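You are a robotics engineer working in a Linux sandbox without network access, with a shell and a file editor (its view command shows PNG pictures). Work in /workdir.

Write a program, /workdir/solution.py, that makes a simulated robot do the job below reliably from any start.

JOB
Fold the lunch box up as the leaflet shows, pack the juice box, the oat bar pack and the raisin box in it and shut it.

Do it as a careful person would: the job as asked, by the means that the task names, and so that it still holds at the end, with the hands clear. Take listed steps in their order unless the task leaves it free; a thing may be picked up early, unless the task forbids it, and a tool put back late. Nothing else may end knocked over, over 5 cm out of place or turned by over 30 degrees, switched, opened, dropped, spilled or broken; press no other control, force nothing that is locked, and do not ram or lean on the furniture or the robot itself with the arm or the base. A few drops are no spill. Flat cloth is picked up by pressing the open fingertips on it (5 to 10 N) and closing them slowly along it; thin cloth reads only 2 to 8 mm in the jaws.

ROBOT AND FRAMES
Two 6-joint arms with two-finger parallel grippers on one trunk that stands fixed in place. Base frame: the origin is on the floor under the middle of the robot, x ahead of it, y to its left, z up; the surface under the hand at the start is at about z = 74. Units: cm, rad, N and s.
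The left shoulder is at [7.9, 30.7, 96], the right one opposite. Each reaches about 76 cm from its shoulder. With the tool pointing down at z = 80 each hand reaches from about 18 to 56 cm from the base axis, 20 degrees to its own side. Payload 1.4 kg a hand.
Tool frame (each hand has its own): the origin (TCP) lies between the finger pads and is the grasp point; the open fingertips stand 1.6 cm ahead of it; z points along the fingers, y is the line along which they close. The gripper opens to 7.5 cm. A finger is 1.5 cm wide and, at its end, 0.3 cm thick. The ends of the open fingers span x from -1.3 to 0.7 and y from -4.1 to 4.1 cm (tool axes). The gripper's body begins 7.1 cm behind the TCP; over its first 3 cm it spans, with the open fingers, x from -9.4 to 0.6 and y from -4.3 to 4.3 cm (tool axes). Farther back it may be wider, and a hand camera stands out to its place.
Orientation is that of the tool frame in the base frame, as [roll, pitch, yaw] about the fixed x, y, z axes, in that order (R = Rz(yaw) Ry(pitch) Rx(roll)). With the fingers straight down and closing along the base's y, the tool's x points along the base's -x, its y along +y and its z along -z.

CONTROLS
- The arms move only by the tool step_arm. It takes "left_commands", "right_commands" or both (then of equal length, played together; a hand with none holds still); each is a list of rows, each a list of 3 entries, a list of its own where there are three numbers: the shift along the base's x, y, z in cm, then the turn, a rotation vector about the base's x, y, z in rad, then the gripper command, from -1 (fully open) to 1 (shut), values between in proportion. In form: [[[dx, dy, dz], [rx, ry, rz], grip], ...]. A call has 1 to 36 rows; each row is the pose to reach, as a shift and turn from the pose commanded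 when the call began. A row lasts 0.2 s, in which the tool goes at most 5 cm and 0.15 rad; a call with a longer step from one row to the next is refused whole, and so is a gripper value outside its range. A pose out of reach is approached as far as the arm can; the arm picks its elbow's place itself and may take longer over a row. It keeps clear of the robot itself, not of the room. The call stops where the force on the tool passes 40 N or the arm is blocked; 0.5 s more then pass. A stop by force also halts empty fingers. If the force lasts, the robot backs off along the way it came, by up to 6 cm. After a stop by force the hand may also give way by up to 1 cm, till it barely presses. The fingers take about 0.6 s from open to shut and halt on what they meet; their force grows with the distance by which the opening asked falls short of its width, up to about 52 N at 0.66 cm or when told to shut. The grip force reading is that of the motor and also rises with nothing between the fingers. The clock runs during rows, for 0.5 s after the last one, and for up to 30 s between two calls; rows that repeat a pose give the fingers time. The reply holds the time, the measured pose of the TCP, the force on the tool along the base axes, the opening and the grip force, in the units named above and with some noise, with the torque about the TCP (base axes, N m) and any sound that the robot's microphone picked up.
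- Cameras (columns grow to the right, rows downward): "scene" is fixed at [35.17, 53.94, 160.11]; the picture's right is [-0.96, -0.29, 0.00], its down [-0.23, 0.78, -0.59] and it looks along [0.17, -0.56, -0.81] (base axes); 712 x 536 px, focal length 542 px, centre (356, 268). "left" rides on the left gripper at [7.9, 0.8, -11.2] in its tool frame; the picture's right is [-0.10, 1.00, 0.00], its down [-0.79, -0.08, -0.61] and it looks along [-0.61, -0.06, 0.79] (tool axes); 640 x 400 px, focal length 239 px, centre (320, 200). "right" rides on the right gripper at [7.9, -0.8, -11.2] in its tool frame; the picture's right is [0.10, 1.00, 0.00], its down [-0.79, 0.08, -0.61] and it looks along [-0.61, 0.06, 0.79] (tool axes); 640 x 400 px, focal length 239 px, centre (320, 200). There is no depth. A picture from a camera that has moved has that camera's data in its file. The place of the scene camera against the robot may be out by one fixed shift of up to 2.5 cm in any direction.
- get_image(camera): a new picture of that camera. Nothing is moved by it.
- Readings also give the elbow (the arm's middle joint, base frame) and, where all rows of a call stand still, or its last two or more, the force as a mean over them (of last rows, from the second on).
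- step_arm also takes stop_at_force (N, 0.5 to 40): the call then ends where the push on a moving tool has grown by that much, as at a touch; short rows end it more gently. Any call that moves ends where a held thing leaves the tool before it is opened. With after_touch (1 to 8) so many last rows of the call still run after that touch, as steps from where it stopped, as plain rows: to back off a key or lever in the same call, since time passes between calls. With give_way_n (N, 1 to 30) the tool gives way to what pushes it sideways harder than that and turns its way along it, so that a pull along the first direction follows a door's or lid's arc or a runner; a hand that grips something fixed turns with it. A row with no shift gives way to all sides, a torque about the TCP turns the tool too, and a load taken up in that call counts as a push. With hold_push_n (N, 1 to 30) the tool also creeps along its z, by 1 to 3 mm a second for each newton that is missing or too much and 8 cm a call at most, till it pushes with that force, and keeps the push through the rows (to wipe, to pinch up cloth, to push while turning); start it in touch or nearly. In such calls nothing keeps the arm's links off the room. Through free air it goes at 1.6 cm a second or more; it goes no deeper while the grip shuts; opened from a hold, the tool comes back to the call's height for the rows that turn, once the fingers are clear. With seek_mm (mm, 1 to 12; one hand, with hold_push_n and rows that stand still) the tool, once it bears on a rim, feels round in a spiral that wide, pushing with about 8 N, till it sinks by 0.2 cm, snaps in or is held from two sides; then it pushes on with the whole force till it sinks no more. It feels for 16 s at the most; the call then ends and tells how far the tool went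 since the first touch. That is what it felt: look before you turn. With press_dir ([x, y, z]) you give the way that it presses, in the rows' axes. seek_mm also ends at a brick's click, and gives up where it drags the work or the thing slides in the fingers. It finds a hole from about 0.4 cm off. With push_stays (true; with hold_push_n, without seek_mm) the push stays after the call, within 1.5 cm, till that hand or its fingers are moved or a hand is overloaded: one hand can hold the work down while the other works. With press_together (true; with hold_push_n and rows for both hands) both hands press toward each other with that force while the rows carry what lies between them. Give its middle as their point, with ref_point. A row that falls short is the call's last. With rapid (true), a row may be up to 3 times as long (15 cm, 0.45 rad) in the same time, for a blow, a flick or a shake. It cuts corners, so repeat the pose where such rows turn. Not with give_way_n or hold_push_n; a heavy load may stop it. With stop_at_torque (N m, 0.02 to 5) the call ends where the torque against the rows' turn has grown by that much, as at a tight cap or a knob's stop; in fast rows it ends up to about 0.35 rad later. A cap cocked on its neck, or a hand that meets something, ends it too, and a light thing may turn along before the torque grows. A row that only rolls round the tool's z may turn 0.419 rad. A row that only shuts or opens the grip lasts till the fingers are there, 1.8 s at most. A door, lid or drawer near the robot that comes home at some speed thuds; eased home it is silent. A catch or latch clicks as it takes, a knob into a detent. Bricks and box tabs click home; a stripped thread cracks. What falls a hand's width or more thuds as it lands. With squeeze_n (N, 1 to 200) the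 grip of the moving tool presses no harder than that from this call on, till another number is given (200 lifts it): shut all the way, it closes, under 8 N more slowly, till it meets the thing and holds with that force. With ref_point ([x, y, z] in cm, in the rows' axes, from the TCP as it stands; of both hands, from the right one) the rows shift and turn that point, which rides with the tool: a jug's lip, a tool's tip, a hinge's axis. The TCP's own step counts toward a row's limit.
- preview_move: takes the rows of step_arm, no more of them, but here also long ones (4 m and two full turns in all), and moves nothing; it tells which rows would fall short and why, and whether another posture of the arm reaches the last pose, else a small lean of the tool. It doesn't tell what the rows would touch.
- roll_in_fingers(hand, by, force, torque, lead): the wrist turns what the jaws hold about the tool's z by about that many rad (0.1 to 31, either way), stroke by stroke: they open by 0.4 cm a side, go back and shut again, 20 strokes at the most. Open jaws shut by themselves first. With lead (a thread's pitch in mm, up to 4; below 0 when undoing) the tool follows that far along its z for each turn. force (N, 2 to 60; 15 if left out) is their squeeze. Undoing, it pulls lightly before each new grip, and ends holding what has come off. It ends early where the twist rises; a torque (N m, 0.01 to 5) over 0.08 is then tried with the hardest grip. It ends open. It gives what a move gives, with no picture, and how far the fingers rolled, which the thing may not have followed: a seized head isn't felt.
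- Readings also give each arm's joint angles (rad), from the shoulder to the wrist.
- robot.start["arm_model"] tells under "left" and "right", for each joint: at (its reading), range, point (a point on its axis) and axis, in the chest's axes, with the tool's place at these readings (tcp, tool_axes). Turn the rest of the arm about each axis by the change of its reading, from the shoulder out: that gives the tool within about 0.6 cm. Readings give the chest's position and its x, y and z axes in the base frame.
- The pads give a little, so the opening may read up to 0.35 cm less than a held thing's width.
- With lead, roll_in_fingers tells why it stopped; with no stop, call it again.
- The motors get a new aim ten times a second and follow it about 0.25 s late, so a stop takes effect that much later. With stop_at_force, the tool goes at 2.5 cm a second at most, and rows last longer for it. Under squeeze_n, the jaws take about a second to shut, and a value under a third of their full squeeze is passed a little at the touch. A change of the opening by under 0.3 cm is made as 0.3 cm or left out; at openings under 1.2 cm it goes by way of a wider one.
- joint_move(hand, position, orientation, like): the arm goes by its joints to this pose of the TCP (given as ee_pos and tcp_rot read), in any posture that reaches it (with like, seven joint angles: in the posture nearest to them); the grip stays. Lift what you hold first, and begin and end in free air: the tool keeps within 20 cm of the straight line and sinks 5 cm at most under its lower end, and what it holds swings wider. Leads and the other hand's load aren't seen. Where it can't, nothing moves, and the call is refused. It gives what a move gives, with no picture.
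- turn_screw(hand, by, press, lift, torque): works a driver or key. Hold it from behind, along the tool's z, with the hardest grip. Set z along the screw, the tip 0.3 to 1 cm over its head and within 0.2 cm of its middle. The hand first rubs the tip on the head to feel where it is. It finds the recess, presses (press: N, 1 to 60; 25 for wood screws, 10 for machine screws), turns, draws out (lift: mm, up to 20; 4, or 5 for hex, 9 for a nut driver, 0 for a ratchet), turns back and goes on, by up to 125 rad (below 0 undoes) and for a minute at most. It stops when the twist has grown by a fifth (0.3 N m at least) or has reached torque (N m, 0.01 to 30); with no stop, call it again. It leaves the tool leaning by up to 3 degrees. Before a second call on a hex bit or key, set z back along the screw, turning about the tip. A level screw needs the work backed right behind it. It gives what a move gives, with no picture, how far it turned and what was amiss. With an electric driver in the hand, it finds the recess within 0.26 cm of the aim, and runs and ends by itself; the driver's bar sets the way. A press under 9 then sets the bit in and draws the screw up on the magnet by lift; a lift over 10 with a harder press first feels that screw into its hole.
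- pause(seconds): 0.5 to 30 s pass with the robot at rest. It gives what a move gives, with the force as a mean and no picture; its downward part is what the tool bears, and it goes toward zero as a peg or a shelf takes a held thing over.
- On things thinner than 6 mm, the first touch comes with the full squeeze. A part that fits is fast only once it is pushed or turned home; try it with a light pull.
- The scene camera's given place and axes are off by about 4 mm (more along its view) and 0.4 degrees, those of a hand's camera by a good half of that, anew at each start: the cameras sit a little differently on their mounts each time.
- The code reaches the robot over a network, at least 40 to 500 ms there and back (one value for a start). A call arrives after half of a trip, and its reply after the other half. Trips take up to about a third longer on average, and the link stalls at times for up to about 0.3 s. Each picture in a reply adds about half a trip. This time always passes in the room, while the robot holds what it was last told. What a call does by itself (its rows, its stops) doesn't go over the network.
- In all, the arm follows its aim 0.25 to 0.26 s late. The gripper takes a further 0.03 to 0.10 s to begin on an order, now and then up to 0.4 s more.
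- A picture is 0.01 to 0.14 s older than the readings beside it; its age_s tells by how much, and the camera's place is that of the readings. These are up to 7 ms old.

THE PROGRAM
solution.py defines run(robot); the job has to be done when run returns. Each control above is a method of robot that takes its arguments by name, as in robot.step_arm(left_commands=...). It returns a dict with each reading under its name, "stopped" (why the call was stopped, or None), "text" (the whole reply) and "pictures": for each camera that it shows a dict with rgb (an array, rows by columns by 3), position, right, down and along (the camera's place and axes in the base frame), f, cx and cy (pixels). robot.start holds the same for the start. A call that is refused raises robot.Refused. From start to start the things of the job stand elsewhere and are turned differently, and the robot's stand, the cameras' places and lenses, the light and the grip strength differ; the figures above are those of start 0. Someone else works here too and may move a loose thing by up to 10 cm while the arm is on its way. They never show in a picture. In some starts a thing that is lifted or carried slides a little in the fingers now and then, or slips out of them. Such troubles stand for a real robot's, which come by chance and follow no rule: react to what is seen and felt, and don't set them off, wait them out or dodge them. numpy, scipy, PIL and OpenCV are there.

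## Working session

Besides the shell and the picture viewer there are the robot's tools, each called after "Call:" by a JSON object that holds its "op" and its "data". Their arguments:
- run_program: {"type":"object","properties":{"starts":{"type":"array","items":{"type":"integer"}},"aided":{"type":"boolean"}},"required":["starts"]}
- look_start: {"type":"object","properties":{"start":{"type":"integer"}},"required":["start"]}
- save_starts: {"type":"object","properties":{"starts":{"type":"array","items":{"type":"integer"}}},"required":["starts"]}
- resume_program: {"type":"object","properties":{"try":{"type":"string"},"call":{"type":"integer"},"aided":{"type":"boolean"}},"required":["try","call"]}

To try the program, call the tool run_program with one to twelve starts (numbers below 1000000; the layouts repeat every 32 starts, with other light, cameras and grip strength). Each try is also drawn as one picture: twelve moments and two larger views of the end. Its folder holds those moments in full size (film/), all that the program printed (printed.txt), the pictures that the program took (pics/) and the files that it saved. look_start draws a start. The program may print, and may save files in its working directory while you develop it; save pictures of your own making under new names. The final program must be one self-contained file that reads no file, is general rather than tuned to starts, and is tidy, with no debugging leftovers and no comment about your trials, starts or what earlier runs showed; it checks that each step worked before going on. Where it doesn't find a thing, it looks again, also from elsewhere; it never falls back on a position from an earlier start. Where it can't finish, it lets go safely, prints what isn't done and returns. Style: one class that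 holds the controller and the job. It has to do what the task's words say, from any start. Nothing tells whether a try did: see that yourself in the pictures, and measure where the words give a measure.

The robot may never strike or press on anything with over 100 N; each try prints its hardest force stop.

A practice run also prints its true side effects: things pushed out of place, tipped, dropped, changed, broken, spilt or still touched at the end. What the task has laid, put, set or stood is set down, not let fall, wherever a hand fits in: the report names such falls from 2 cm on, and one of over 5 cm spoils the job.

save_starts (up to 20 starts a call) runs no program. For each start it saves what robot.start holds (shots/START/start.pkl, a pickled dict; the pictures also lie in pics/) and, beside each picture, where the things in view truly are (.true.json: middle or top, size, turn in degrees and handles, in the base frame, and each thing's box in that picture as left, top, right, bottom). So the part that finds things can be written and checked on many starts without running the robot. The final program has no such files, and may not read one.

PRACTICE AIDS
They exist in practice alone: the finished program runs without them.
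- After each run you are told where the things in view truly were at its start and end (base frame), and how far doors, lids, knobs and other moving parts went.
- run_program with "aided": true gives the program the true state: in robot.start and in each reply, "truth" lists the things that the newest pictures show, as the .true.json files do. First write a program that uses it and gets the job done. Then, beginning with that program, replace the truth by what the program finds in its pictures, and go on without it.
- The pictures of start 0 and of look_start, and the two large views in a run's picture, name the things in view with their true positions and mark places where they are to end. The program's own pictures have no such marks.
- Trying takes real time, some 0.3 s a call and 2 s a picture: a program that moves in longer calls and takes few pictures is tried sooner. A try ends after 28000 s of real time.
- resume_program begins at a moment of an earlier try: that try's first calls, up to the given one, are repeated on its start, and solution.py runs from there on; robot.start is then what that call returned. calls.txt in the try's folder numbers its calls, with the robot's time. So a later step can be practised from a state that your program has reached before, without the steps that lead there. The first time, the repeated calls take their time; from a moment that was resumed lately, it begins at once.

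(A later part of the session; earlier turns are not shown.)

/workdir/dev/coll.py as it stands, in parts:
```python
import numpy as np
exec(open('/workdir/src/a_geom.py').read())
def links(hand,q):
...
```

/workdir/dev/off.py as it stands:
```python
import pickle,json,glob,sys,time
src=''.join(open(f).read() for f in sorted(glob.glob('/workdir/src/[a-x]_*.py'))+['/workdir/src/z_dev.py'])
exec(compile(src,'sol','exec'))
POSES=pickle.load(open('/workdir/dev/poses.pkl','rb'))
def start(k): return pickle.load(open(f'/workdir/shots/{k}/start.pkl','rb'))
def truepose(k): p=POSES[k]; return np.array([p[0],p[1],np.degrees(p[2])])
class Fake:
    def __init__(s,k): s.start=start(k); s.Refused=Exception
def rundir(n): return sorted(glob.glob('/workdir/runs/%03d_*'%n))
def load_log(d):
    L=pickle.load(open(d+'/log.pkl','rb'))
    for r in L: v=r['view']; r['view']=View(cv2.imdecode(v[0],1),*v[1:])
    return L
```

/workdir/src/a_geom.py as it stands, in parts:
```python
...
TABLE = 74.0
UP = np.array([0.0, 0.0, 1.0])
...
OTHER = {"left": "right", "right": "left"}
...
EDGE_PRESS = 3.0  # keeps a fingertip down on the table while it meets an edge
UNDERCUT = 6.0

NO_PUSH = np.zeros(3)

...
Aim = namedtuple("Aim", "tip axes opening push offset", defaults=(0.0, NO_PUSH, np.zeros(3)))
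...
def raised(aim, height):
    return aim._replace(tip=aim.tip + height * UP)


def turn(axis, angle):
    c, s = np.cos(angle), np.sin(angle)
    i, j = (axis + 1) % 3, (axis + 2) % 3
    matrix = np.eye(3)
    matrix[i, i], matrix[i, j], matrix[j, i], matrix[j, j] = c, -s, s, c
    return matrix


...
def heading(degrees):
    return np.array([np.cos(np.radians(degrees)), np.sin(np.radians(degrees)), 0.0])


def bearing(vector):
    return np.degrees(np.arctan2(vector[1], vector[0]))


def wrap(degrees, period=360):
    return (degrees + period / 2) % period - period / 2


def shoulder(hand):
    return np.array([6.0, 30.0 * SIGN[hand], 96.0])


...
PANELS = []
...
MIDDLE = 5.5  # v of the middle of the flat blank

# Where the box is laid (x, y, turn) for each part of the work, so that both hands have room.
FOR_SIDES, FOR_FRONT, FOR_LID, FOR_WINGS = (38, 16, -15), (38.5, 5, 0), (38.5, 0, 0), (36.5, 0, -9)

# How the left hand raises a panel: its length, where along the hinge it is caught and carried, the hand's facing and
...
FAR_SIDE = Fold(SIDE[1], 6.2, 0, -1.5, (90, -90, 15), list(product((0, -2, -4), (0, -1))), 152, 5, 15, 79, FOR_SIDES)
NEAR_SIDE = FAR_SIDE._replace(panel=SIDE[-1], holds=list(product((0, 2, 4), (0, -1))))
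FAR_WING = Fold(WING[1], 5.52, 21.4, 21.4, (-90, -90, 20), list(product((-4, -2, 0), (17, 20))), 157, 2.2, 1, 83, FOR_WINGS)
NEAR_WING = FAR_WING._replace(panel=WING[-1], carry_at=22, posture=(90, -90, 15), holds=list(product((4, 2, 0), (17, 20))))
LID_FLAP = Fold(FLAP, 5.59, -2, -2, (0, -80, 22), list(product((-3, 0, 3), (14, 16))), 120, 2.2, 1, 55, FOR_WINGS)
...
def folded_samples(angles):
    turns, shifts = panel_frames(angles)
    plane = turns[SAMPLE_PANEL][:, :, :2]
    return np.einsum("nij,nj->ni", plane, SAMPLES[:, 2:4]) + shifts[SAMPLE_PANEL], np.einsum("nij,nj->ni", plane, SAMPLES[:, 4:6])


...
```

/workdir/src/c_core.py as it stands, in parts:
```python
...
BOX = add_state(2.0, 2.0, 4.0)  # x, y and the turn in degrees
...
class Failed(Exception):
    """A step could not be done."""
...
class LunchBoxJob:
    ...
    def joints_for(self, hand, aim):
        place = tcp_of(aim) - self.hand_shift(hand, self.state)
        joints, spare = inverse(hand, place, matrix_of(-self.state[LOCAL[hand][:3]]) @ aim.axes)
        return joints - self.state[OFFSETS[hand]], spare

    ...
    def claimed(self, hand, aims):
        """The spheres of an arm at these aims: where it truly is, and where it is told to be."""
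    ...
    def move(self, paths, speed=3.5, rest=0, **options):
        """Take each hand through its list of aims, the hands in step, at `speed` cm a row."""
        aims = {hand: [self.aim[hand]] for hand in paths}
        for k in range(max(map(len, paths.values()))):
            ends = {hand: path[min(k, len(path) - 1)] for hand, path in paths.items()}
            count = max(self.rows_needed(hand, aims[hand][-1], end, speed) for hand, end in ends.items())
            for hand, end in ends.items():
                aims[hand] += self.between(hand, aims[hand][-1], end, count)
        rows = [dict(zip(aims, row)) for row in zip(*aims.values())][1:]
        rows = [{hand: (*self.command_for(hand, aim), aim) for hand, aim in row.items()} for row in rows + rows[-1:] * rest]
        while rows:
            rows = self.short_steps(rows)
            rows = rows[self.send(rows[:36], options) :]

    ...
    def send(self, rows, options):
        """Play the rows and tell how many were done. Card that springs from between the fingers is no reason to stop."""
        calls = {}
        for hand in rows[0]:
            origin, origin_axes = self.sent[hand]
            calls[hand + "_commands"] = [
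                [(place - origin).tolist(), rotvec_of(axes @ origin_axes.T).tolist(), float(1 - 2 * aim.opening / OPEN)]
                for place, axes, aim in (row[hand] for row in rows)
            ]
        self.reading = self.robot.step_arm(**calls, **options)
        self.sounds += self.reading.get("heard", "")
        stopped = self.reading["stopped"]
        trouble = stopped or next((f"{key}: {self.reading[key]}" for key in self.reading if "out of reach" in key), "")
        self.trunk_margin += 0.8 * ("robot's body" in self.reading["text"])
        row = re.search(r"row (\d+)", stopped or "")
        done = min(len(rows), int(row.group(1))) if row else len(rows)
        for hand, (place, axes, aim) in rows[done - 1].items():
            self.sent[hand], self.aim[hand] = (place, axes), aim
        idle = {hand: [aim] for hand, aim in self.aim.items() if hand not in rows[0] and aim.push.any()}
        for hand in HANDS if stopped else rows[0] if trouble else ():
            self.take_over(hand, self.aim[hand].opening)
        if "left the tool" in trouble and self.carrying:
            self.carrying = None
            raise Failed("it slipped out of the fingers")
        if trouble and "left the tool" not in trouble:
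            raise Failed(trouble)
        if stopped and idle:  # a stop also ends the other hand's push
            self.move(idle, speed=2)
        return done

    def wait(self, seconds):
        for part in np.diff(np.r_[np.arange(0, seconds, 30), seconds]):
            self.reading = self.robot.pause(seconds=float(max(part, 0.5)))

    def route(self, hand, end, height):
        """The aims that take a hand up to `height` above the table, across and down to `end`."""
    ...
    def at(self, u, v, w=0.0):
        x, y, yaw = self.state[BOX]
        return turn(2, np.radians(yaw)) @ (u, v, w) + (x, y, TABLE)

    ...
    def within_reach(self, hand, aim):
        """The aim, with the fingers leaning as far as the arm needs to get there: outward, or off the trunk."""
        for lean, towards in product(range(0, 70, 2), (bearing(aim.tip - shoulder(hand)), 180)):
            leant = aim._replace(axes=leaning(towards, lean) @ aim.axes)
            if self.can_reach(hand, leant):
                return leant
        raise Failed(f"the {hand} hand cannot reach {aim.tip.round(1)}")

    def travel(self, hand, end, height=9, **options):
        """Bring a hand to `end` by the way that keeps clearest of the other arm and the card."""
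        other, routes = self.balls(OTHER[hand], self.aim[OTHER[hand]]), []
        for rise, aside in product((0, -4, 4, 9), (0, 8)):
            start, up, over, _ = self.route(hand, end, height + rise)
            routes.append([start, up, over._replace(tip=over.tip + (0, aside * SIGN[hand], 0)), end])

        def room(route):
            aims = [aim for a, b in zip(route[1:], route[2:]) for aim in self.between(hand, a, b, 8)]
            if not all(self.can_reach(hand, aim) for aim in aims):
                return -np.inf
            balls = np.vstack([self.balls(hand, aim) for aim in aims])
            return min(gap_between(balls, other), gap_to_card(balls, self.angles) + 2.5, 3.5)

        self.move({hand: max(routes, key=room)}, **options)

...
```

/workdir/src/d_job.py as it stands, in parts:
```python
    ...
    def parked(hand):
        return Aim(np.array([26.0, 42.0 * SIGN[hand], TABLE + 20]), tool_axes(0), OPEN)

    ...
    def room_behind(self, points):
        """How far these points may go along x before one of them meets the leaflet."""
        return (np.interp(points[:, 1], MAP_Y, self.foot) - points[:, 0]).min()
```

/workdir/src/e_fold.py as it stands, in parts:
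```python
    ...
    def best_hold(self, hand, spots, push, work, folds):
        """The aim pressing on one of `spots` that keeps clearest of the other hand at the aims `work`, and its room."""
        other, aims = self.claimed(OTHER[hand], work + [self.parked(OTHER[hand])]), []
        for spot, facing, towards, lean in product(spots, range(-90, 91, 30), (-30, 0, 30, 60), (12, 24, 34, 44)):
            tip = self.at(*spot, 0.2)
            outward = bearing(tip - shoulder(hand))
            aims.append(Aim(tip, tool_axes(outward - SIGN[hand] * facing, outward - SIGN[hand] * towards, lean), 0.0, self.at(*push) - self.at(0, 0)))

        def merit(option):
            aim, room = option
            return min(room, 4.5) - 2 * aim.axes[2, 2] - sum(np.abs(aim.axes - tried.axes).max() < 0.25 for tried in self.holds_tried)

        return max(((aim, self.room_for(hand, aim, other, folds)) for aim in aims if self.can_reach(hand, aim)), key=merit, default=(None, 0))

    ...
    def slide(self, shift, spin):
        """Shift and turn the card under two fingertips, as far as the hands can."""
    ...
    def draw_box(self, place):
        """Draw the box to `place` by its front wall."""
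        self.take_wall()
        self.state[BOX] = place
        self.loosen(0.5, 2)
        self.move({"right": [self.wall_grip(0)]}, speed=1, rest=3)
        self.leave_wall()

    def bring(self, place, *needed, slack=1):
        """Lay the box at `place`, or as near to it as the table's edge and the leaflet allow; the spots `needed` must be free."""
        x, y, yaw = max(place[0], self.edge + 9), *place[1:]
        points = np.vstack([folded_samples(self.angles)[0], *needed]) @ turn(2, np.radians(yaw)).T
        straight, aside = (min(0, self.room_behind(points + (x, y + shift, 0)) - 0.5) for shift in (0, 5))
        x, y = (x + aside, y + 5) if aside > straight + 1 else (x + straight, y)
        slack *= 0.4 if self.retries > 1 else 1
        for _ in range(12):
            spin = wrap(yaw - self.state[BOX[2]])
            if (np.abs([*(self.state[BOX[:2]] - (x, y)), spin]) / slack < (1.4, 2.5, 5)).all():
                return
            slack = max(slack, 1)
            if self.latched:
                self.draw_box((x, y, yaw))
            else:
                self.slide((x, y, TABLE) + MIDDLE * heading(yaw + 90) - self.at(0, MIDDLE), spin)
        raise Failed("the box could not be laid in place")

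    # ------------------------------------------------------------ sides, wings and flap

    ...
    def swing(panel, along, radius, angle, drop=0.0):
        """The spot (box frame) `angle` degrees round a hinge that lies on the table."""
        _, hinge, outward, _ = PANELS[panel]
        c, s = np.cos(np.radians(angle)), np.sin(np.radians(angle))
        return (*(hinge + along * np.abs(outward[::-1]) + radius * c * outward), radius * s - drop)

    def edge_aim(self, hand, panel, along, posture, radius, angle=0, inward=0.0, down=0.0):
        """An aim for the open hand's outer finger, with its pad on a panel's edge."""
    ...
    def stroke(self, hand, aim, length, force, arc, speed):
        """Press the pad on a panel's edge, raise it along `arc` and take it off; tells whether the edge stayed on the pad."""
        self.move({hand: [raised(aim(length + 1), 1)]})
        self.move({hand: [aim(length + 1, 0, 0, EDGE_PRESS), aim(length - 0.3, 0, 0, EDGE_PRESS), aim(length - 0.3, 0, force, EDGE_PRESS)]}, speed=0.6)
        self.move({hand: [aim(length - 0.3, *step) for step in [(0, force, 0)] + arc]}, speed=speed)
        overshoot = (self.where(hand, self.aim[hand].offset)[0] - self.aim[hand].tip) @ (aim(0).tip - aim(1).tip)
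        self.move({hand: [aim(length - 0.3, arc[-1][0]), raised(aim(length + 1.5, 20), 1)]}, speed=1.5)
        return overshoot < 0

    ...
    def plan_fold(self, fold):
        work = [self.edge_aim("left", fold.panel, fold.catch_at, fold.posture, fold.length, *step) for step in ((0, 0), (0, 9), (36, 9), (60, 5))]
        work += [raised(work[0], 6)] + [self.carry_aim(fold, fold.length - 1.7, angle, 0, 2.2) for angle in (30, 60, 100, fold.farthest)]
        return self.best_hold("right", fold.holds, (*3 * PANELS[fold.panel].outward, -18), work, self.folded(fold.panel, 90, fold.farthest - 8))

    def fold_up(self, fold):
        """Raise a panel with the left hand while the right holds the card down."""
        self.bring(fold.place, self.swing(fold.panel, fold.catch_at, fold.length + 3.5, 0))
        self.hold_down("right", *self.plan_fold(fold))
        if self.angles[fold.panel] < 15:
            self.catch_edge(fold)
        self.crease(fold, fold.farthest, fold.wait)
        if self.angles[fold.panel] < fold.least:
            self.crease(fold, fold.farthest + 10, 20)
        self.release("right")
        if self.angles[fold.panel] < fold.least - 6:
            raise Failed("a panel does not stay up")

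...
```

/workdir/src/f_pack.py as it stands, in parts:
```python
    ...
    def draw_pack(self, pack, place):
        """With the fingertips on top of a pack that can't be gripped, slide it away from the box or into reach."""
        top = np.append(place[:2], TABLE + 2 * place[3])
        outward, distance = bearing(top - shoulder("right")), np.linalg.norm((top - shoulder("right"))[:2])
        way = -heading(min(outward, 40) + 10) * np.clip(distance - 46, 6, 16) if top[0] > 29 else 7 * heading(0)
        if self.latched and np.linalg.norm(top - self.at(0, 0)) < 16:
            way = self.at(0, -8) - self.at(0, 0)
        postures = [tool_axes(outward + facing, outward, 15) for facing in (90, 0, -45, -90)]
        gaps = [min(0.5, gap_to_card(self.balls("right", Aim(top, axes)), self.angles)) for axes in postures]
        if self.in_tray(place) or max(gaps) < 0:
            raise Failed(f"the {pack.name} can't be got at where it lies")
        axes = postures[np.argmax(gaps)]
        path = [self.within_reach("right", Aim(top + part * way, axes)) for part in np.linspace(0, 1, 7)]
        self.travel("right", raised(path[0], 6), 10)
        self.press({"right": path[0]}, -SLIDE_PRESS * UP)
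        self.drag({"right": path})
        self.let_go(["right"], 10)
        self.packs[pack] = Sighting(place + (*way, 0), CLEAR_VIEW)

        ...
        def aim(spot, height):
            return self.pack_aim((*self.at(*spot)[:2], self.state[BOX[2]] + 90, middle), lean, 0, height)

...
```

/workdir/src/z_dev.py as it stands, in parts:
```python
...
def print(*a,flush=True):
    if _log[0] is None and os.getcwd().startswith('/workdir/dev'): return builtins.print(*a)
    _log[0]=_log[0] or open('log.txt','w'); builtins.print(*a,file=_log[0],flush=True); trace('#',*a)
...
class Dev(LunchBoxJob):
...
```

View /workdir/dev/v.png

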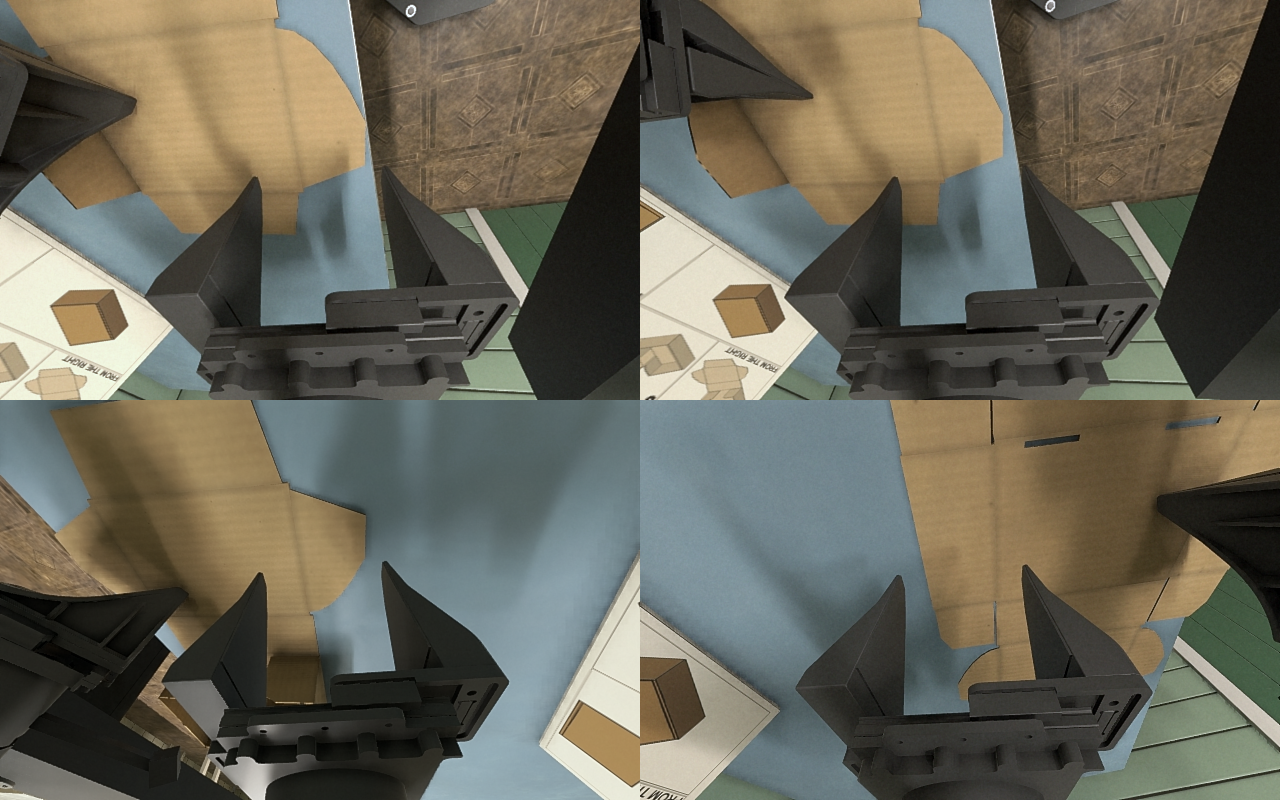

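```bash
cd /workdir; cp -r src src_bak_101
python3 - <<'E'
import re
def sub(f,a,b):
    s=open(f).read(); assert s.count(a)==1,(f,a,s.count(a)); open(f,'w').write(s.replace(a,b))
c='src/c_core.py'; e='src/e_fold.py'; p='src/f_pack.py'; g='src/a_geom.py'
sub(c,'''        aims = {hand: [self.aim[hand]] for hand in paths}
        for k in range(max(map(len, paths.values()))):
            ends = {hand: path[min(k, len(path) - 1)] for hand, path in paths.items()}
''','''        aims = {hand: [self.aim[hand]] for hand in paths}
        for k in range(max(map(len, paths.values()))):
            ends = {hand: self.eased(hand, path[min(k, len(path) - 1)]) for hand, path in paths.items()}
''')
sub(c,'''    def travel(self, hand, end''','''    def eased(self, hand, aim):
        """The aim, leaning outward if the arm would otherwise be stretched straight."""
        with suppress(Failed):
            if self.joints_for(hand, aim)[1] < 0.6:
                return self.within_reach(hand, aim)
        return aim

    def travel(self, hand, end''')
sub(c,'''        if "left the tool" in trouble and self.carrying:
            self.carrying = None
            raise Failed("it slipped out of the fingers")
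        if trouble and "left the tool" not in trouble:
            raise Failed(trouble)
        if stopped and idle:  # a stop also ends the other hand's push
            self.move(idle, speed=2)
        return done
''','''        if stopped and idle:  # a stop also ends the other hand's push
            self.move(idle, speed=2)
        if "left the tool" in trouble and self.carrying:
            self.carrying = None
            raise Failed("it slipped out of the fingers")
        if trouble and "left the tool" not in trouble:
            raise Failed(trouble)
        return done
''')
sub(e,'''(12, 24, 34, 44)):
            tip = self.at(*spot, 0.2)
            outward = bearing(tip - shoulder(hand))
''','''(12, 24, 34, 39)):
            outward = bearing(tip - shoulder(hand))
''')
sub(e,'''        other, aims = self.claimed(OTHER[hand], work + [self.parked(OTHER[hand])]), []
        for spot, facing, towards, lean in product(spots, range''','''        other, aims = self.claimed(OTHER[hand], work + [self.parked(OTHER[hand])]), []
        on_table = [tip for tip in (self.at(*spot, 0.2) for spot in spots) if tip[0] > self.edge + 3]
        for tip, facing, towards, lean in product(on_table, range''')
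s=open(e).read()
a=s.index('    def bring('); b=s.index('    # ------------------------------------------------------------ sides, wings')
s=s[:a]+'''    def off_brink(self, place, spot):
        """How far inside the table `spot` (box frame) lies of where a finger that comes down beside it would catch on the table's edge."""
        return place[0] + turn(2, np.radians(place[2]))[0] @ spot - self.edge - 0.65

    def room_to_work(self, place, catch, finger):
        """The place nearest to `place` that the table's edge, the leaflet and the right arm's reach allow."""
        x, yaw = max(place[0], self.edge + 9), place[2]
        points = np.vstack([folded_samples(self.angles)[0], finger]) @ turn(2, np.radians(yaw)).T
        inside = self.off_brink((x, 0, yaw), catch)
        if abs(inside) < 2.5:
            outward = inside > 0 and self.room_behind(points + (x + 2.5, place[1], 0)) > 0.5
            x += (2.5 if outward else -2.5) - inside
        y = min(place[1], shoulder("right")[1] + np.sqrt(HOLDING_REACH**2 - (x - shoulder("right")[0]) ** 2))
        straight, aside = (min(0, self.room_behind(points + (x, y + shift, 0)) - 0.5) for shift in (0, 5))
        return (x + aside, y + 5, yaw) if aside > straight + 1 else (x + straight, y, yaw)

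    def bring(self, place, catch=(0, 0, 0), finger=(0, 0, 0), slack=1):
        """Lay the box near `place`, so that the edge at `catch` can be caught by a hand that reaches out to `finger`."""
        x, y, yaw = place = self.room_to_work(place, catch, finger)
        clear = min(1.5, abs(self.off_brink(place, catch)) - 1)
        slack *= 0.4 if self.retries > 1 else 1
        for _ in range(12):
            spin = wrap(yaw - self.state[BOX[2]])
            near = (np.abs([*(self.state[BOX[:2]] - (x, y)), spin]) / slack < (1.4, 2.5, 5)).all()
            if near and abs(self.off_brink(self.state[BOX], catch)) > clear:
                return
            slack = max(slack, 1)
            if self.latched:
                self.draw_box(place)
            else:
                self.slide((x, y, TABLE) + MIDDLE * heading(yaw + 90) - self.at(0, MIDDLE), spin)
        raise Failed("the box could not be laid in place")

'''+s[b:]
open(e,'w').write(s)
sub(e,'''self.bring(fold.place, self.swing(fold.panel, fold.catch_at, fold.length + 3.5, 0))''','''self.bring(fold.place, *(self.swing(fold.panel, fold.catch_at, fold.length + beyond, 0) for beyond in (0, 3.5)))''')
sub(e,'''        self.move({hand: [aim(length + 1, 0, 0, EDGE_PRESS), aim(length - 0.3, 0, 0, EDGE_PRESS), aim(length - 0.3, 0, force, EDGE_PRESS)]}, speed=0.6)
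''','''        try:
            self.move({hand: [aim(length + 1, 0, 0, EDGE_PRESS), aim(length - 0.3, 0, 0, EDGE_PRESS), aim(length - 0.3, 0, force, EDGE_PRESS)]}, speed=0.6)
        except Failed:  # the fingertip sticks to the table
            self.move({hand: [aim(length - 0.3, 0, force, EDGE_PRESS / 3)]}, speed=0.6)
''')
sub(g,'''UNDERCUT = 6.0
''','''UNDERCUT = 6.0
HOLDING_REACH = 56.1  # farther from its shoulder, a hand that holds the card down leans so much that its body meets the table
''')
sub(p,'''        axes = postures[np.argmax(gaps)]
        path = [self.within_reach("right", Aim(top + part * way, axes)) for part in np.linspace(0, 1, 7)]
''','''        axes, start = postures[np.argmax(gaps)], top - 0.4 * way / np.linalg.norm(way)
        path = [raised(self.within_reach("right", Aim(start + part * way + 4 * UP, axes)), -4) for part in np.linspace(0, 1, 7)]
''')
E
sed -n 1,200p src/b_vis.py
```

```text
# ---------------------------------------------------------------- pictures

# A picture with its camera's place, axes (right, down, along), focal length and centre.
View = namedtuple("View", "rgb eye axes focal centre")
TABLE_WARMTH, TABLE_GREENNESS = -0.2, 0.05


def project(view, points):
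    local = (points - view.eye) @ view.axes
    return local[..., :2] / np.maximum(local[..., 2:], 1.0) * view.focal + view.centre


def read_at(image, pixels):
    pixels = pixels.astype(np.float32)
    return cv2.remap(image, pixels[..., 0], pixels[..., 1], cv2.INTER_LINEAR)


def blur(image, sigma):
    return cv2.GaussianBlur(image.astype(np.float32), (0, 0), sigma)


def grow(mask, size):
    return cv2.dilate(mask.astype(np.uint8), np.ones((size, size))) > 0


def tints(rgb, sigma):
    """Warmth (red against blue), greenness and lightness, all as logarithms."""
    red, green, blue = np.log(blur(rgb, sigma) + 10).transpose(2, 0, 1)
    return red - blue, green - (red + blue) / 2, (red + green + blue) / 3


def white_balance(rgb):
    """The gains that give the table, the bluest large thing in a picture, a standard colour."""
    warmth, greenness, light = tints(rgb, 3)
    lit = light > np.log(60)
    table = lit & (warmth < np.percentile(warmth[lit], 3) + 0.08)
    warm, green = TABLE_WARMTH - np.median(warmth[table]), TABLE_GREENNESS - np.median(greenness[table])
    return np.exp([warm / 2, green, -warm / 2]).astype(np.float32)


def search_box(view, angles, xs, ys, yaws):
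    """The pose, out of a grid, at which the most free edges have card inside and table outside."""
    warmth = tints(view.rgb, 1.5)[0]
    card = np.clip((warmth - 0.25) / 0.15, 0, 1) - np.clip((0.02 - warmth) / 0.1, 0, 1)
    free = np.flatnonzero(SAMPLES[:, 1] == 0)[::3]
    points, inward = folded_samples(angles)[0][free], (panel_frames(angles)[0][SAMPLE_PANEL[free]][:, :, :2] @ SAMPLES[free, 6:8, None])[..., 0]
    places = np.array([(x, y, TABLE) for x in xs for y in ys])
    scores = []
    for yaw in yaws:
        inside, outside = (read_at(card, project(view, places[:, None] + (points + d * inward) @ turn(2, np.radians(yaw)).T)) for d in (1.5, -1.5))
        scores.append((inside - outside + np.minimum(inside, 0)).mean(1) / 2)
    k, i = np.unravel_index(np.argmax(scores), np.shape(scores))
    return np.append(places[i, :2], yaws[k])


def edge_maps(rgb):
    """Edge direction (as a doubled angle), edge strength, how far to trust it, and where the grippers are not."""
    warmth, _, light = tints(rgb, 0.7)
    tensor = 0
    for channel in (light, 0.6 * warmth):
        gx, gy = cv2.Scharr(channel, -1, 1, 0) / 32, cv2.Scharr(channel, -1, 0, 1) / 32
        tensor = tensor + np.dstack([gx * gx - gy * gy, 2 * gx * gy])
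    tensor = blur(tensor, 1.0)
    energy = np.linalg.norm(tensor, axis=2) + 1e-12
    gripper = (light < np.log(85)) & (np.abs(blur(warmth, 1.5) - 0.05) < 0.16)
    clear = ~grow(~grow(~gripper, 5), 9)
    trust = energy / (energy + 0.025**2) * clear * grow(blur(warmth, 1.0) > 0.27, 7)
    return tensor / energy[..., None], np.sqrt(energy), trust.astype(np.float32), clear.astype(np.float32)


# The fitted unknowns with their information matrix, the share of the edge points that
# were found in the picture, and by how many those found on free edges outnumber the missing.
Fit = namedtuple("Fit", "change information match support")
NO_FIT = Fit(None, None, 0.0, -np.inf)


def fit_box(view, angles, cov, hands):
    """Fit the folded outline to a picture taken from `view` (box frame); the spheres `hands` hide parts of it.

    The unknowns, with the prior `cov`, are the camera's turn and shift and the change of each crease.
    """
    direction, strength, trust, clear = edge_maps(view.rgb)
    rng, prior = np.random.default_rng(0), np.linalg.inv(cov)

    def edges(x):
        moved = view._replace(eye=view.eye + x[3:6], axes=matrix_of(x[:3]) @ view.axes)
        points, along = folded_samples(angles + x[6:])
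        pixels = project(moved, points)
        return pixels, project(moved, points + 0.3 * along) - pixels, points

    def linearise(x):
        pixels, along, points = edges(x)
        length = np.linalg.norm(along, axis=1)
        keep = in_sight(angles + x[6:], points, view.eye + x[3:6]) & ~behind(hands, points, view.eye) & (length > 0.25)
        keep &= ((pixels > 2) & (pixels < np.array(trust.shape[::-1]) - 3)).all(1)
        normal = (along[keep] / length[keep, None])[:, ::-1] * [1, -1]
        slope = jacobian(lambda y: (edges(y)[0][keep] * normal).sum(1), x, 1e-3)
        doubled = np.c_[normal[:, 0] ** 2 - normal[:, 1] ** 2, 2 * normal[:, 0] * normal[:, 1]]
        return pixels[keep], normal, doubled[:, None], slope, keep

    x, spread = np.zeros(len(cov)), cov
    for sigma in (7, 5, 4, 3, 2):  # coarse: sample the unknowns on ever sharper edge maps
        pixels, normal, doubled, slope, keep = linearise(x)
        if len(pixels) < 20:
            return NO_FIT
        across = pixels[:, None] + np.arange(-60, 61)[:, None] * normal[:, None]
        profile = (read_at(blur(direction * trust[..., None], sigma) * sigma / 2, across) * doubled).sum(2)
        mean = np.zeros(len(x))
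        for _ in range(3):
            tries = mean + rng.standard_normal((1500, len(x))) @ np.linalg.cholesky(spread).T
            score = profile[np.arange(len(pixels)), np.clip(np.rint(tries @ slope.T).astype(int) + 60, 0, 120)].sum(1)
            best = tries[np.argsort(((x + tries) @ prior * (x + tries)).sum(1) - score)[:100]]
            mean, spread = best[:30].mean(0), 0.8 * np.cov(best.T) + 0.25 * spread
        x = x + mean
    offsets = np.arange(-8, 8.1, 0.5)
    for reach in (5, 4, 3, 2.5, 2, 2):  # fine: robust least squares on the nearest edges
        pixels, normal, doubled, slope, keep = linearise(x)
        if len(pixels) < 20:
            return NO_FIT
        across = pixels[:, None] + offsets[:, None] * normal[:, None]
        edge, aligned = read_at(strength, across), np.clip((read_at(direction, across) * doubled).sum(2), 0, 1)
        peak = (edge >= np.roll(edge, 1, 1)) & (edge > np.roll(edge, -1, 1)) & (np.abs(offsets) < 8)
        score = read_at(trust, across) * aligned**3 * peak * np.exp(-0.5 * (offsets / reach) ** 2)
        rows, k = np.arange(len(pixels)), score.argmax(1)
        before, at, after = edge[rows, k - 1], edge[rows, k], edge[rows, k + 1]
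        miss = offsets[k] + 0.25 * np.clip((before - after) / np.minimum(before - 2 * at + after, -1e-9), -1, 1)
        step = np.zeros(len(x))
        for _ in range(4):
            weight = score[rows, k] / (1 + (2.5 * (miss - slope @ step) / reach) ** 2) / 2.5**2
            information = slope.T @ (slope * weight[:, None])
            step = np.linalg.solve(information + prior, slope.T @ (weight * miss) - prior @ x)
        x = x + step
    matched = (score[rows, k] > 0.3) & (np.abs(miss - slope @ step) < 1.6)
    free = SAMPLES[keep, 1] == 0
    missing = ~matched & free & (read_at(clear, pixels[None])[0] > 0.5)
    fit_box.debug = (edges(x)[0][keep], matched, matched | missing)
    if x @ prior @ x > 45:
        return NO_FIT
    return Fit(x, information, matched.sum() / max((matched | missing).sum(), 50), (matched & free).sum() - missing.sum())


def on_plane(view, pixels, height):
    """Where the rays through `pixels` meet a level plane; far off for those that don't."""
    rays = np.c_[(pixels - view.centre) / view.focal, np.ones(len(pixels))] @ view.axes.T
    return view.eye + rays * (height - view.eye[2]) / np.minimum(rays[:, 2:], -0.05)


# A pack's place (x, y, the bearing along which to grip it and the height of its middle),
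# and by how many cm its outline misses that of its colour in the picture.
Sighting = namedtuple("Sighting", "place miss")
CLEAR_VIEW = 0.6
TILTS = ((0, 88), (40, 0), (-40, 0), (0, 40), (0, -40), (80, 0), (-80, 0))


def fit_pack(view, pack, tilts=()):
    """The sighting of a pack that lies flat, or else near one of `tilts` (pitch, roll); None if it doesn't show."""
    pixels = np.argwhere(grow(~grow(~pack.coloured(*tints(view.rgb, 0.9)), 2), 2))[:, ::-1]
    points = on_plane(view, pixels, TABLE + pack.size[2] / 2)
    near = (np.abs(points[:, :2] - (50, -5)) < (36, 52)).all(1)
    pixels, points = pixels[near], points[near]
    if len(pixels) < 25:
        return None
    some = points[:: 1 + len(points) // 300]
    middle = some[(cdist(some, some) < pack.size[0] / 2).sum(1).argmax()]
    mine = np.linalg.norm(points - middle, axis=1) < pack.size[0] / 2 + 5
    middle = points[mine].mean(0)
    directions = np.array([heading(angle)[:2] for angle in range(0, 360, 10)]).T
    reach, scale = (pixels[mine] @ directions).max(0) + 0.5, (middle - view.eye) @ view.axes[:, 2] / view.focal

    def miss(x):
        return scale * ((project(view, block(pack, x[:3], tilt=x[3:])) @ directions).max(0) - reach)

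    def sighting(yaw, tilt):
        fit = least_squares(miss, [*middle[:2], yaw, *tilt], x_scale=[1, 1] + [15] * (1 + len(tilt)), ftol=1e-4, max_nfev=30)
        across = min(pack_axes(*fit.x[2:]).T[1:], key=lambda axis: abs(axis[2]))
        height = block(pack, fit.x[:3], tilt=fit.x[3:])[:, 2].mean() - TABLE
        return Sighting(np.array([*fit.x[:2], wrap(bearing(across) - 90), height]), np.sqrt(np.mean(fit.fun**2)) + 0.15 * len(tilt))

    whole = (pixels[mine] > 1).all() and (pixels[mine] < np.array(view.rgb.shape[1::-1]) - 2).all()
    return min((sighting(yaw, tilt) for yaw in (1, 46, 91, 136) for tilt in ((), *tilts * bool(whole))), key=lambda seen: seen.miss)


MAP_X, MAP_Y = np.arange(5.0, 90), np.arange(-60.0, 70)
MAP = np.dstack([*np.meshgrid(MAP_X, MAP_Y, indexing="ij"), np.full((len(MAP_X), len(MAP_Y)), TABLE)])


def bare_table(view):
    """Which cells of the map show the table's colour in a picture."""
    warmth, greenness, _ = tints(view.rgb, 1.5)
    blue = (warmth < TABLE_WARMTH + 0.09) & (np.abs(greenness - TABLE_GREENNESS) < 0.08)
    return (read_at(np.float32(~grow(~blue, 3)), project(view, MAP)) > 0.5) & ((MAP - view.eye) @ view.axes[:, 2] > 5)
```

```bash
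cd /workdir/dev; cat all.py; cat > h4.py <<'E'
from off import *
np.set_printoptions(precision=1)
for edge in (17.5,20.5,21.5,22.5,23.5,24.5,25.5,26.5,27.5,31.5):
  out=[]
  for ck,fold in ((2,FAR_SIDE),(3,NEAR_SIDE),(9,FAR_WING),(10,NEAR_WING),(11,LID_FLAP)):
    j=Dev(Fake(18),'/workdir/runs/101_start132/ck_%d.pkl'%ck); j.edge=edge; j.foot=j.foot*0+80
    pl=j.room_to_work(fold.place,*(j.swing(fold.panel,fold.catch_at,fold.length+b,0) for b in (0,3.5)))
    res=[]
    for dx in (-1.4,1.4):
      j.state[BOX]=np.add(pl,(dx,dx*1.5,0))
      try:
        a=j.edge_aim('left',fold.panel,fold.catch_at,fold.posture,fold.length+1,0,0,3)
        best,room=j.plan_fold(fold); res.append('%.0f/%.0f/%.1f'%(np.degrees(np.arccos(-a.axes[2,2])),np.degrees(np.arccos(-best.axes[2,2])) if best else -1,room))
      except Failed as e: res.append('X')
    out.append('%s %s'%(np.array(pl[:2]),' '.join(res)))
  print(edge,' | '.join(out),flush=True)
E
time python3 h4.py
```

```text
def run(robot):
    j=Dev(robot)
    try: j.run()
    except Exception:
        import traceback; print(traceback.format_exc()); raise
    finally: j.save()
17.5 [38 16] 6/34/4.7 6/34/5.5 | [38 16] 6/39/2.6 6/34/2.7 | [36.5  0. ] 6/34/4.9 6/34/4.9 | [36.5  0. ] 6/34/3.6 6/39/3.7 | [36.5  0. ] 6/34/4.4 6/34/4.4
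20.5 [38 16] 6/34/4.7 6/34/5.5 | [38 16] 6/39/2.6 6/34/2.7 | [36.5  0. ] 6/34/4.9 6/34/4.9 | [36.5  0. ] 6/34/3.6 6/39/3.7 | [36.5  0. ] 6/34/4.4 6/34/4.4
21.5 [38 16] 6/34/4.7 6/34/5.5 | [38.9 15.4] 6/39/2.6 6/34/2.6 | [36.5  0. ] 6/34/4.9 6/34/4.9 | [36.5  0. ] 6/34/3.6 6/39/3.7 | [36.5  0. ] 6/34/4.4 6/34/4.4
22.5 [38 16] 6/34/4.7 6/34/5.5 | [39.9 14.7] 6/39/2.7 6/34/2.6 | [36.5  0. ] 6/34/4.9 6/34/4.9 | [36.5  0. ] 6/34/3.6 6/39/3.7 | [36.5  0. ] 6/34/4.4 6/34/4.4
23.5 [38 16] 6/34/4.7 6/34/5.5 | [35.9 16. ] 4/39/2.6 6/34/2.6 | [36.5  0. ] 6/34/4.9 6/34/4.9 | [36.9  0. ] 6/34/3.6 6/39/3.5 | [36.5  0. ] 6/34/4.4 6/34/4.4
24.5 [38 16] 6/34/4.7 6/34/5.5 | [36.9 16. ] 2/39/2.6 6/34/2.7 | [36.5  0. ] 6/34/4.9 6/34/4.9 | [37.9  0. ] 6/34/3.6 6/39/3.4 | [36.5  0. ] 6/34/4.4 6/34/4.4
25.5 [38 16] 6/34/4.7 6/34/5.5 | [37.9 16. ] 6/39/2.6 6/34/2.7 | [36.5  0. ] 6/34/4.9 6/34/4.9 | [38.9  0. ] 6/34/3.6 6/39/3.2 | [36.5  0. ] 6/34/4.4 6/34/4.4
26.5 [38 16] 6/34/4.7 6/34/5.5 | [38 16] 6/39/2.6 6/34/2.7 | [36.5  0. ] 6/34/4.9 6/34/4.9 | [34.9  0. ] 6/34/3.7 6/34/3.7 | [36.5  0. ] 6/34/4.4 6/34/4.4
27.5 [38 16] 6/34/4.7 6/34/5.5 | [38 16] 6/39/2.6 6/34/2.7 | [36.5  0. ] 6/34/4.9 6/34/4.9 | [35.9  0. ] 6/34/3.6 6/39/3.7 | [36.5  0. ] 6/34/4.4 6/34/4.4
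31.5 [40.5 14.2] 6/34/5.5 2/34/4.8 | [40.5 14.2] 6/39/2.8 6/39/2.7 | [40.5  0. ] 4/39/4.3 0/34/3.9 | [39.9  0. ] 6/34/3.6 6/39/3.1 | [40.5  0. ] 6/34/4.4 6/34/4.1
real	7m32.470s
user	7m25.930s
sys	0m0.276s
```

```bash
cd /workdir; python3 - <<'E'
def sub(f,a,b):
    s=open(f).read(); assert s.count(a)==1,(f,a,s.count(a)); open(f,'w').write(s.replace(a,b))
e='src/e_fold.py'; g='src/a_geom.py'
sub(g,'''# Where the box is laid (x, y, turn) for each part of the work, so that both hands have room.
FOR_SIDES, FOR_FRONT, FOR_LID, FOR_WINGS = (38, 16, -15), (38.5, 5, 0), (38.5, 0, 0), (36.5, 0, -9)
''','''# Where the box is laid for each part of the work, so that both hands have room: x, y, the turn and the least distance from the table's edge.
FOR_SIDES, FOR_FRONT, FOR_LID, FOR_WINGS = (38, 16, -15, 9), (38.5, 5, 0, 9), (38.5, 0, 0, 9), (36.5, 0, -9, 7.5)
NEAREST_BRINK = 24.0  # beside a table's edge with a smaller x, the hand has no room between card and trunk
''')
sub(e,'''x, yaw = max(place[0], self.edge + 9), place[2]''','''x, yaw = max(place[0], self.edge + place[3]), place[2]''')
sub(e,'''            outward = inside > 0 and self.room_behind(points + (x + 2.5, place[1], 0)) > 0.5
''','''            outward = (inside > 0 or self.edge < NEAREST_BRINK) and self.room_behind(points + (x + 2.5 - inside, place[1], 0)) > 0.5
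''')
sub(g,'NEAREST_BRINK = 24.0','NEAREST_BRINK = 25.0')
E
sed -i 's/^    j=Dev(robot)$/    Spy.limit=4200; j=Dev(robot)/' dev/all.py; ./mk all; cd dev; cat > h4.py <<'E'
from off import *
np.set_printoptions(precision=1)
for edge in (17.5,21.5,22.5,23.5,24.5,25.5,26.5,27.5,29.5,31.5):
  out=[]
  for ck,fold in ((2,FAR_SIDE),(3,NEAR_SIDE),(9,FAR_WING),(10,NEAR_WING),(11,LID_FLAP)):
    j=Dev(Fake(18),'/workdir/runs/101_start132/ck_%d.pkl'%ck); j.edge=edge; j.foot=j.foot*0+80
    pl=j.room_to_work(fold.place,*(j.swing(fold.panel,fold.catch_at,fold.length+b,0) for b in (0,3.5)))
    res=[]
    for dx in (-1.4,1.4):
      j.state[BOX]=np.add(pl,(dx,-dx*1.5,0))
      a=j.edge_aim('left',fold.panel,fold.catch_at,fold.posture,fold.length+1,0,0,3); o=turn(2,np.radians(pl[2]))@np.append(PANELS[fold.panel].outward,0)
      res.append('%.0f'%np.degrees(np.arcsin(-a.axes[:,2]@o)))
    out.append('%s %s'%(np.array(pl[:2]),' '.join(res)))
  print(edge,' | '.join(out),flush=True)
E
time python3 h4.py
```

```text
17.5 [38 16] 6 6 | [38 16] 6 6 | [36.5  0. ] 6 6 | [36.5  0. ] 6 6 | [36.5  0. ] 6 6
21.5 [38 16] 6 6 | [38.9 15.4] 6 6 | [36.5  0. ] 6 6 | [36.5  0. ] 6 6 | [36.5  0. ] 6 6
22.5 [38 16] 6 6 | [39.9 14.7] 6 6 | [36.5  0. ] 6 6 | [36.5  0. ] 6 6 | [36.5  0. ] 6 6
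23.5 [38 16] 6 6 | [40.9 13.9] 6 6 | [36.5  0. ] 6 6 | [36.9  0. ] 6 6 | [36.5  0. ] 6 6
24.5 [38 16] 6 6 | [41.9 13.1] 6 6 | [36.5  0. ] 6 6 | [37.9  0. ] 6 6 | [36.5  0. ] 6 6
25.5 [38 16] 6 6 | [37.9 16. ] 6 6 | [36.5  0. ] 6 6 | [38.9  0. ] 6 6 | [36.5  0. ] 6 6
26.5 [38 16] 6 6 | [38 16] 6 6 | [36.5  0. ] 6 6 | [34.9  0. ] 6 6 | [36.5  0. ] 6 6
27.5 [38 16] 6 6 | [38 16] 6 6 | [36.5  0. ] 6 6 | [35.9  0. ] 6 6 | [36.5  0. ] 6 6
29.5 [38.5 15.7] 6 6 | [38.5 15.7] 6 6 | [37.  0.] 6 6 | [37.  0.] 6 6 | [37.  0.] 6 6
31.5 [40.5 14.2] 6 0 | [40.5 14.2] 6 6 | [39.  0.] 6 2 | [39.  0.] 6 6 | [39.  0.] 6 6
real	0m2.464s
user	0m1.999s
sys	0m0.400s
```

```bash
cd /workdir; sed -i 's/(38, 16, -15, 9)/(38, 16, -15, 8)/; s/(36.5, 0, -9, 7.5)/(36.5, 0, -9, 7)/' src/a_geom.py; ./mk all; cd dev; python3 h4.py | tail -2
```

```text
29.5 [38 16] 6 6 | [38 16] 6 6 | [36.5  0. ] 6 6 | [36.5  0. ] 6 6 | [36.5  0. ] 6 6
31.5 [39.5 15. ] 6 2 | [39.5 15. ] 6 6 | [38.5  0. ] 6 2 | [38.5  0. ] 6 6 | [38.5  0. ] 6 6
```

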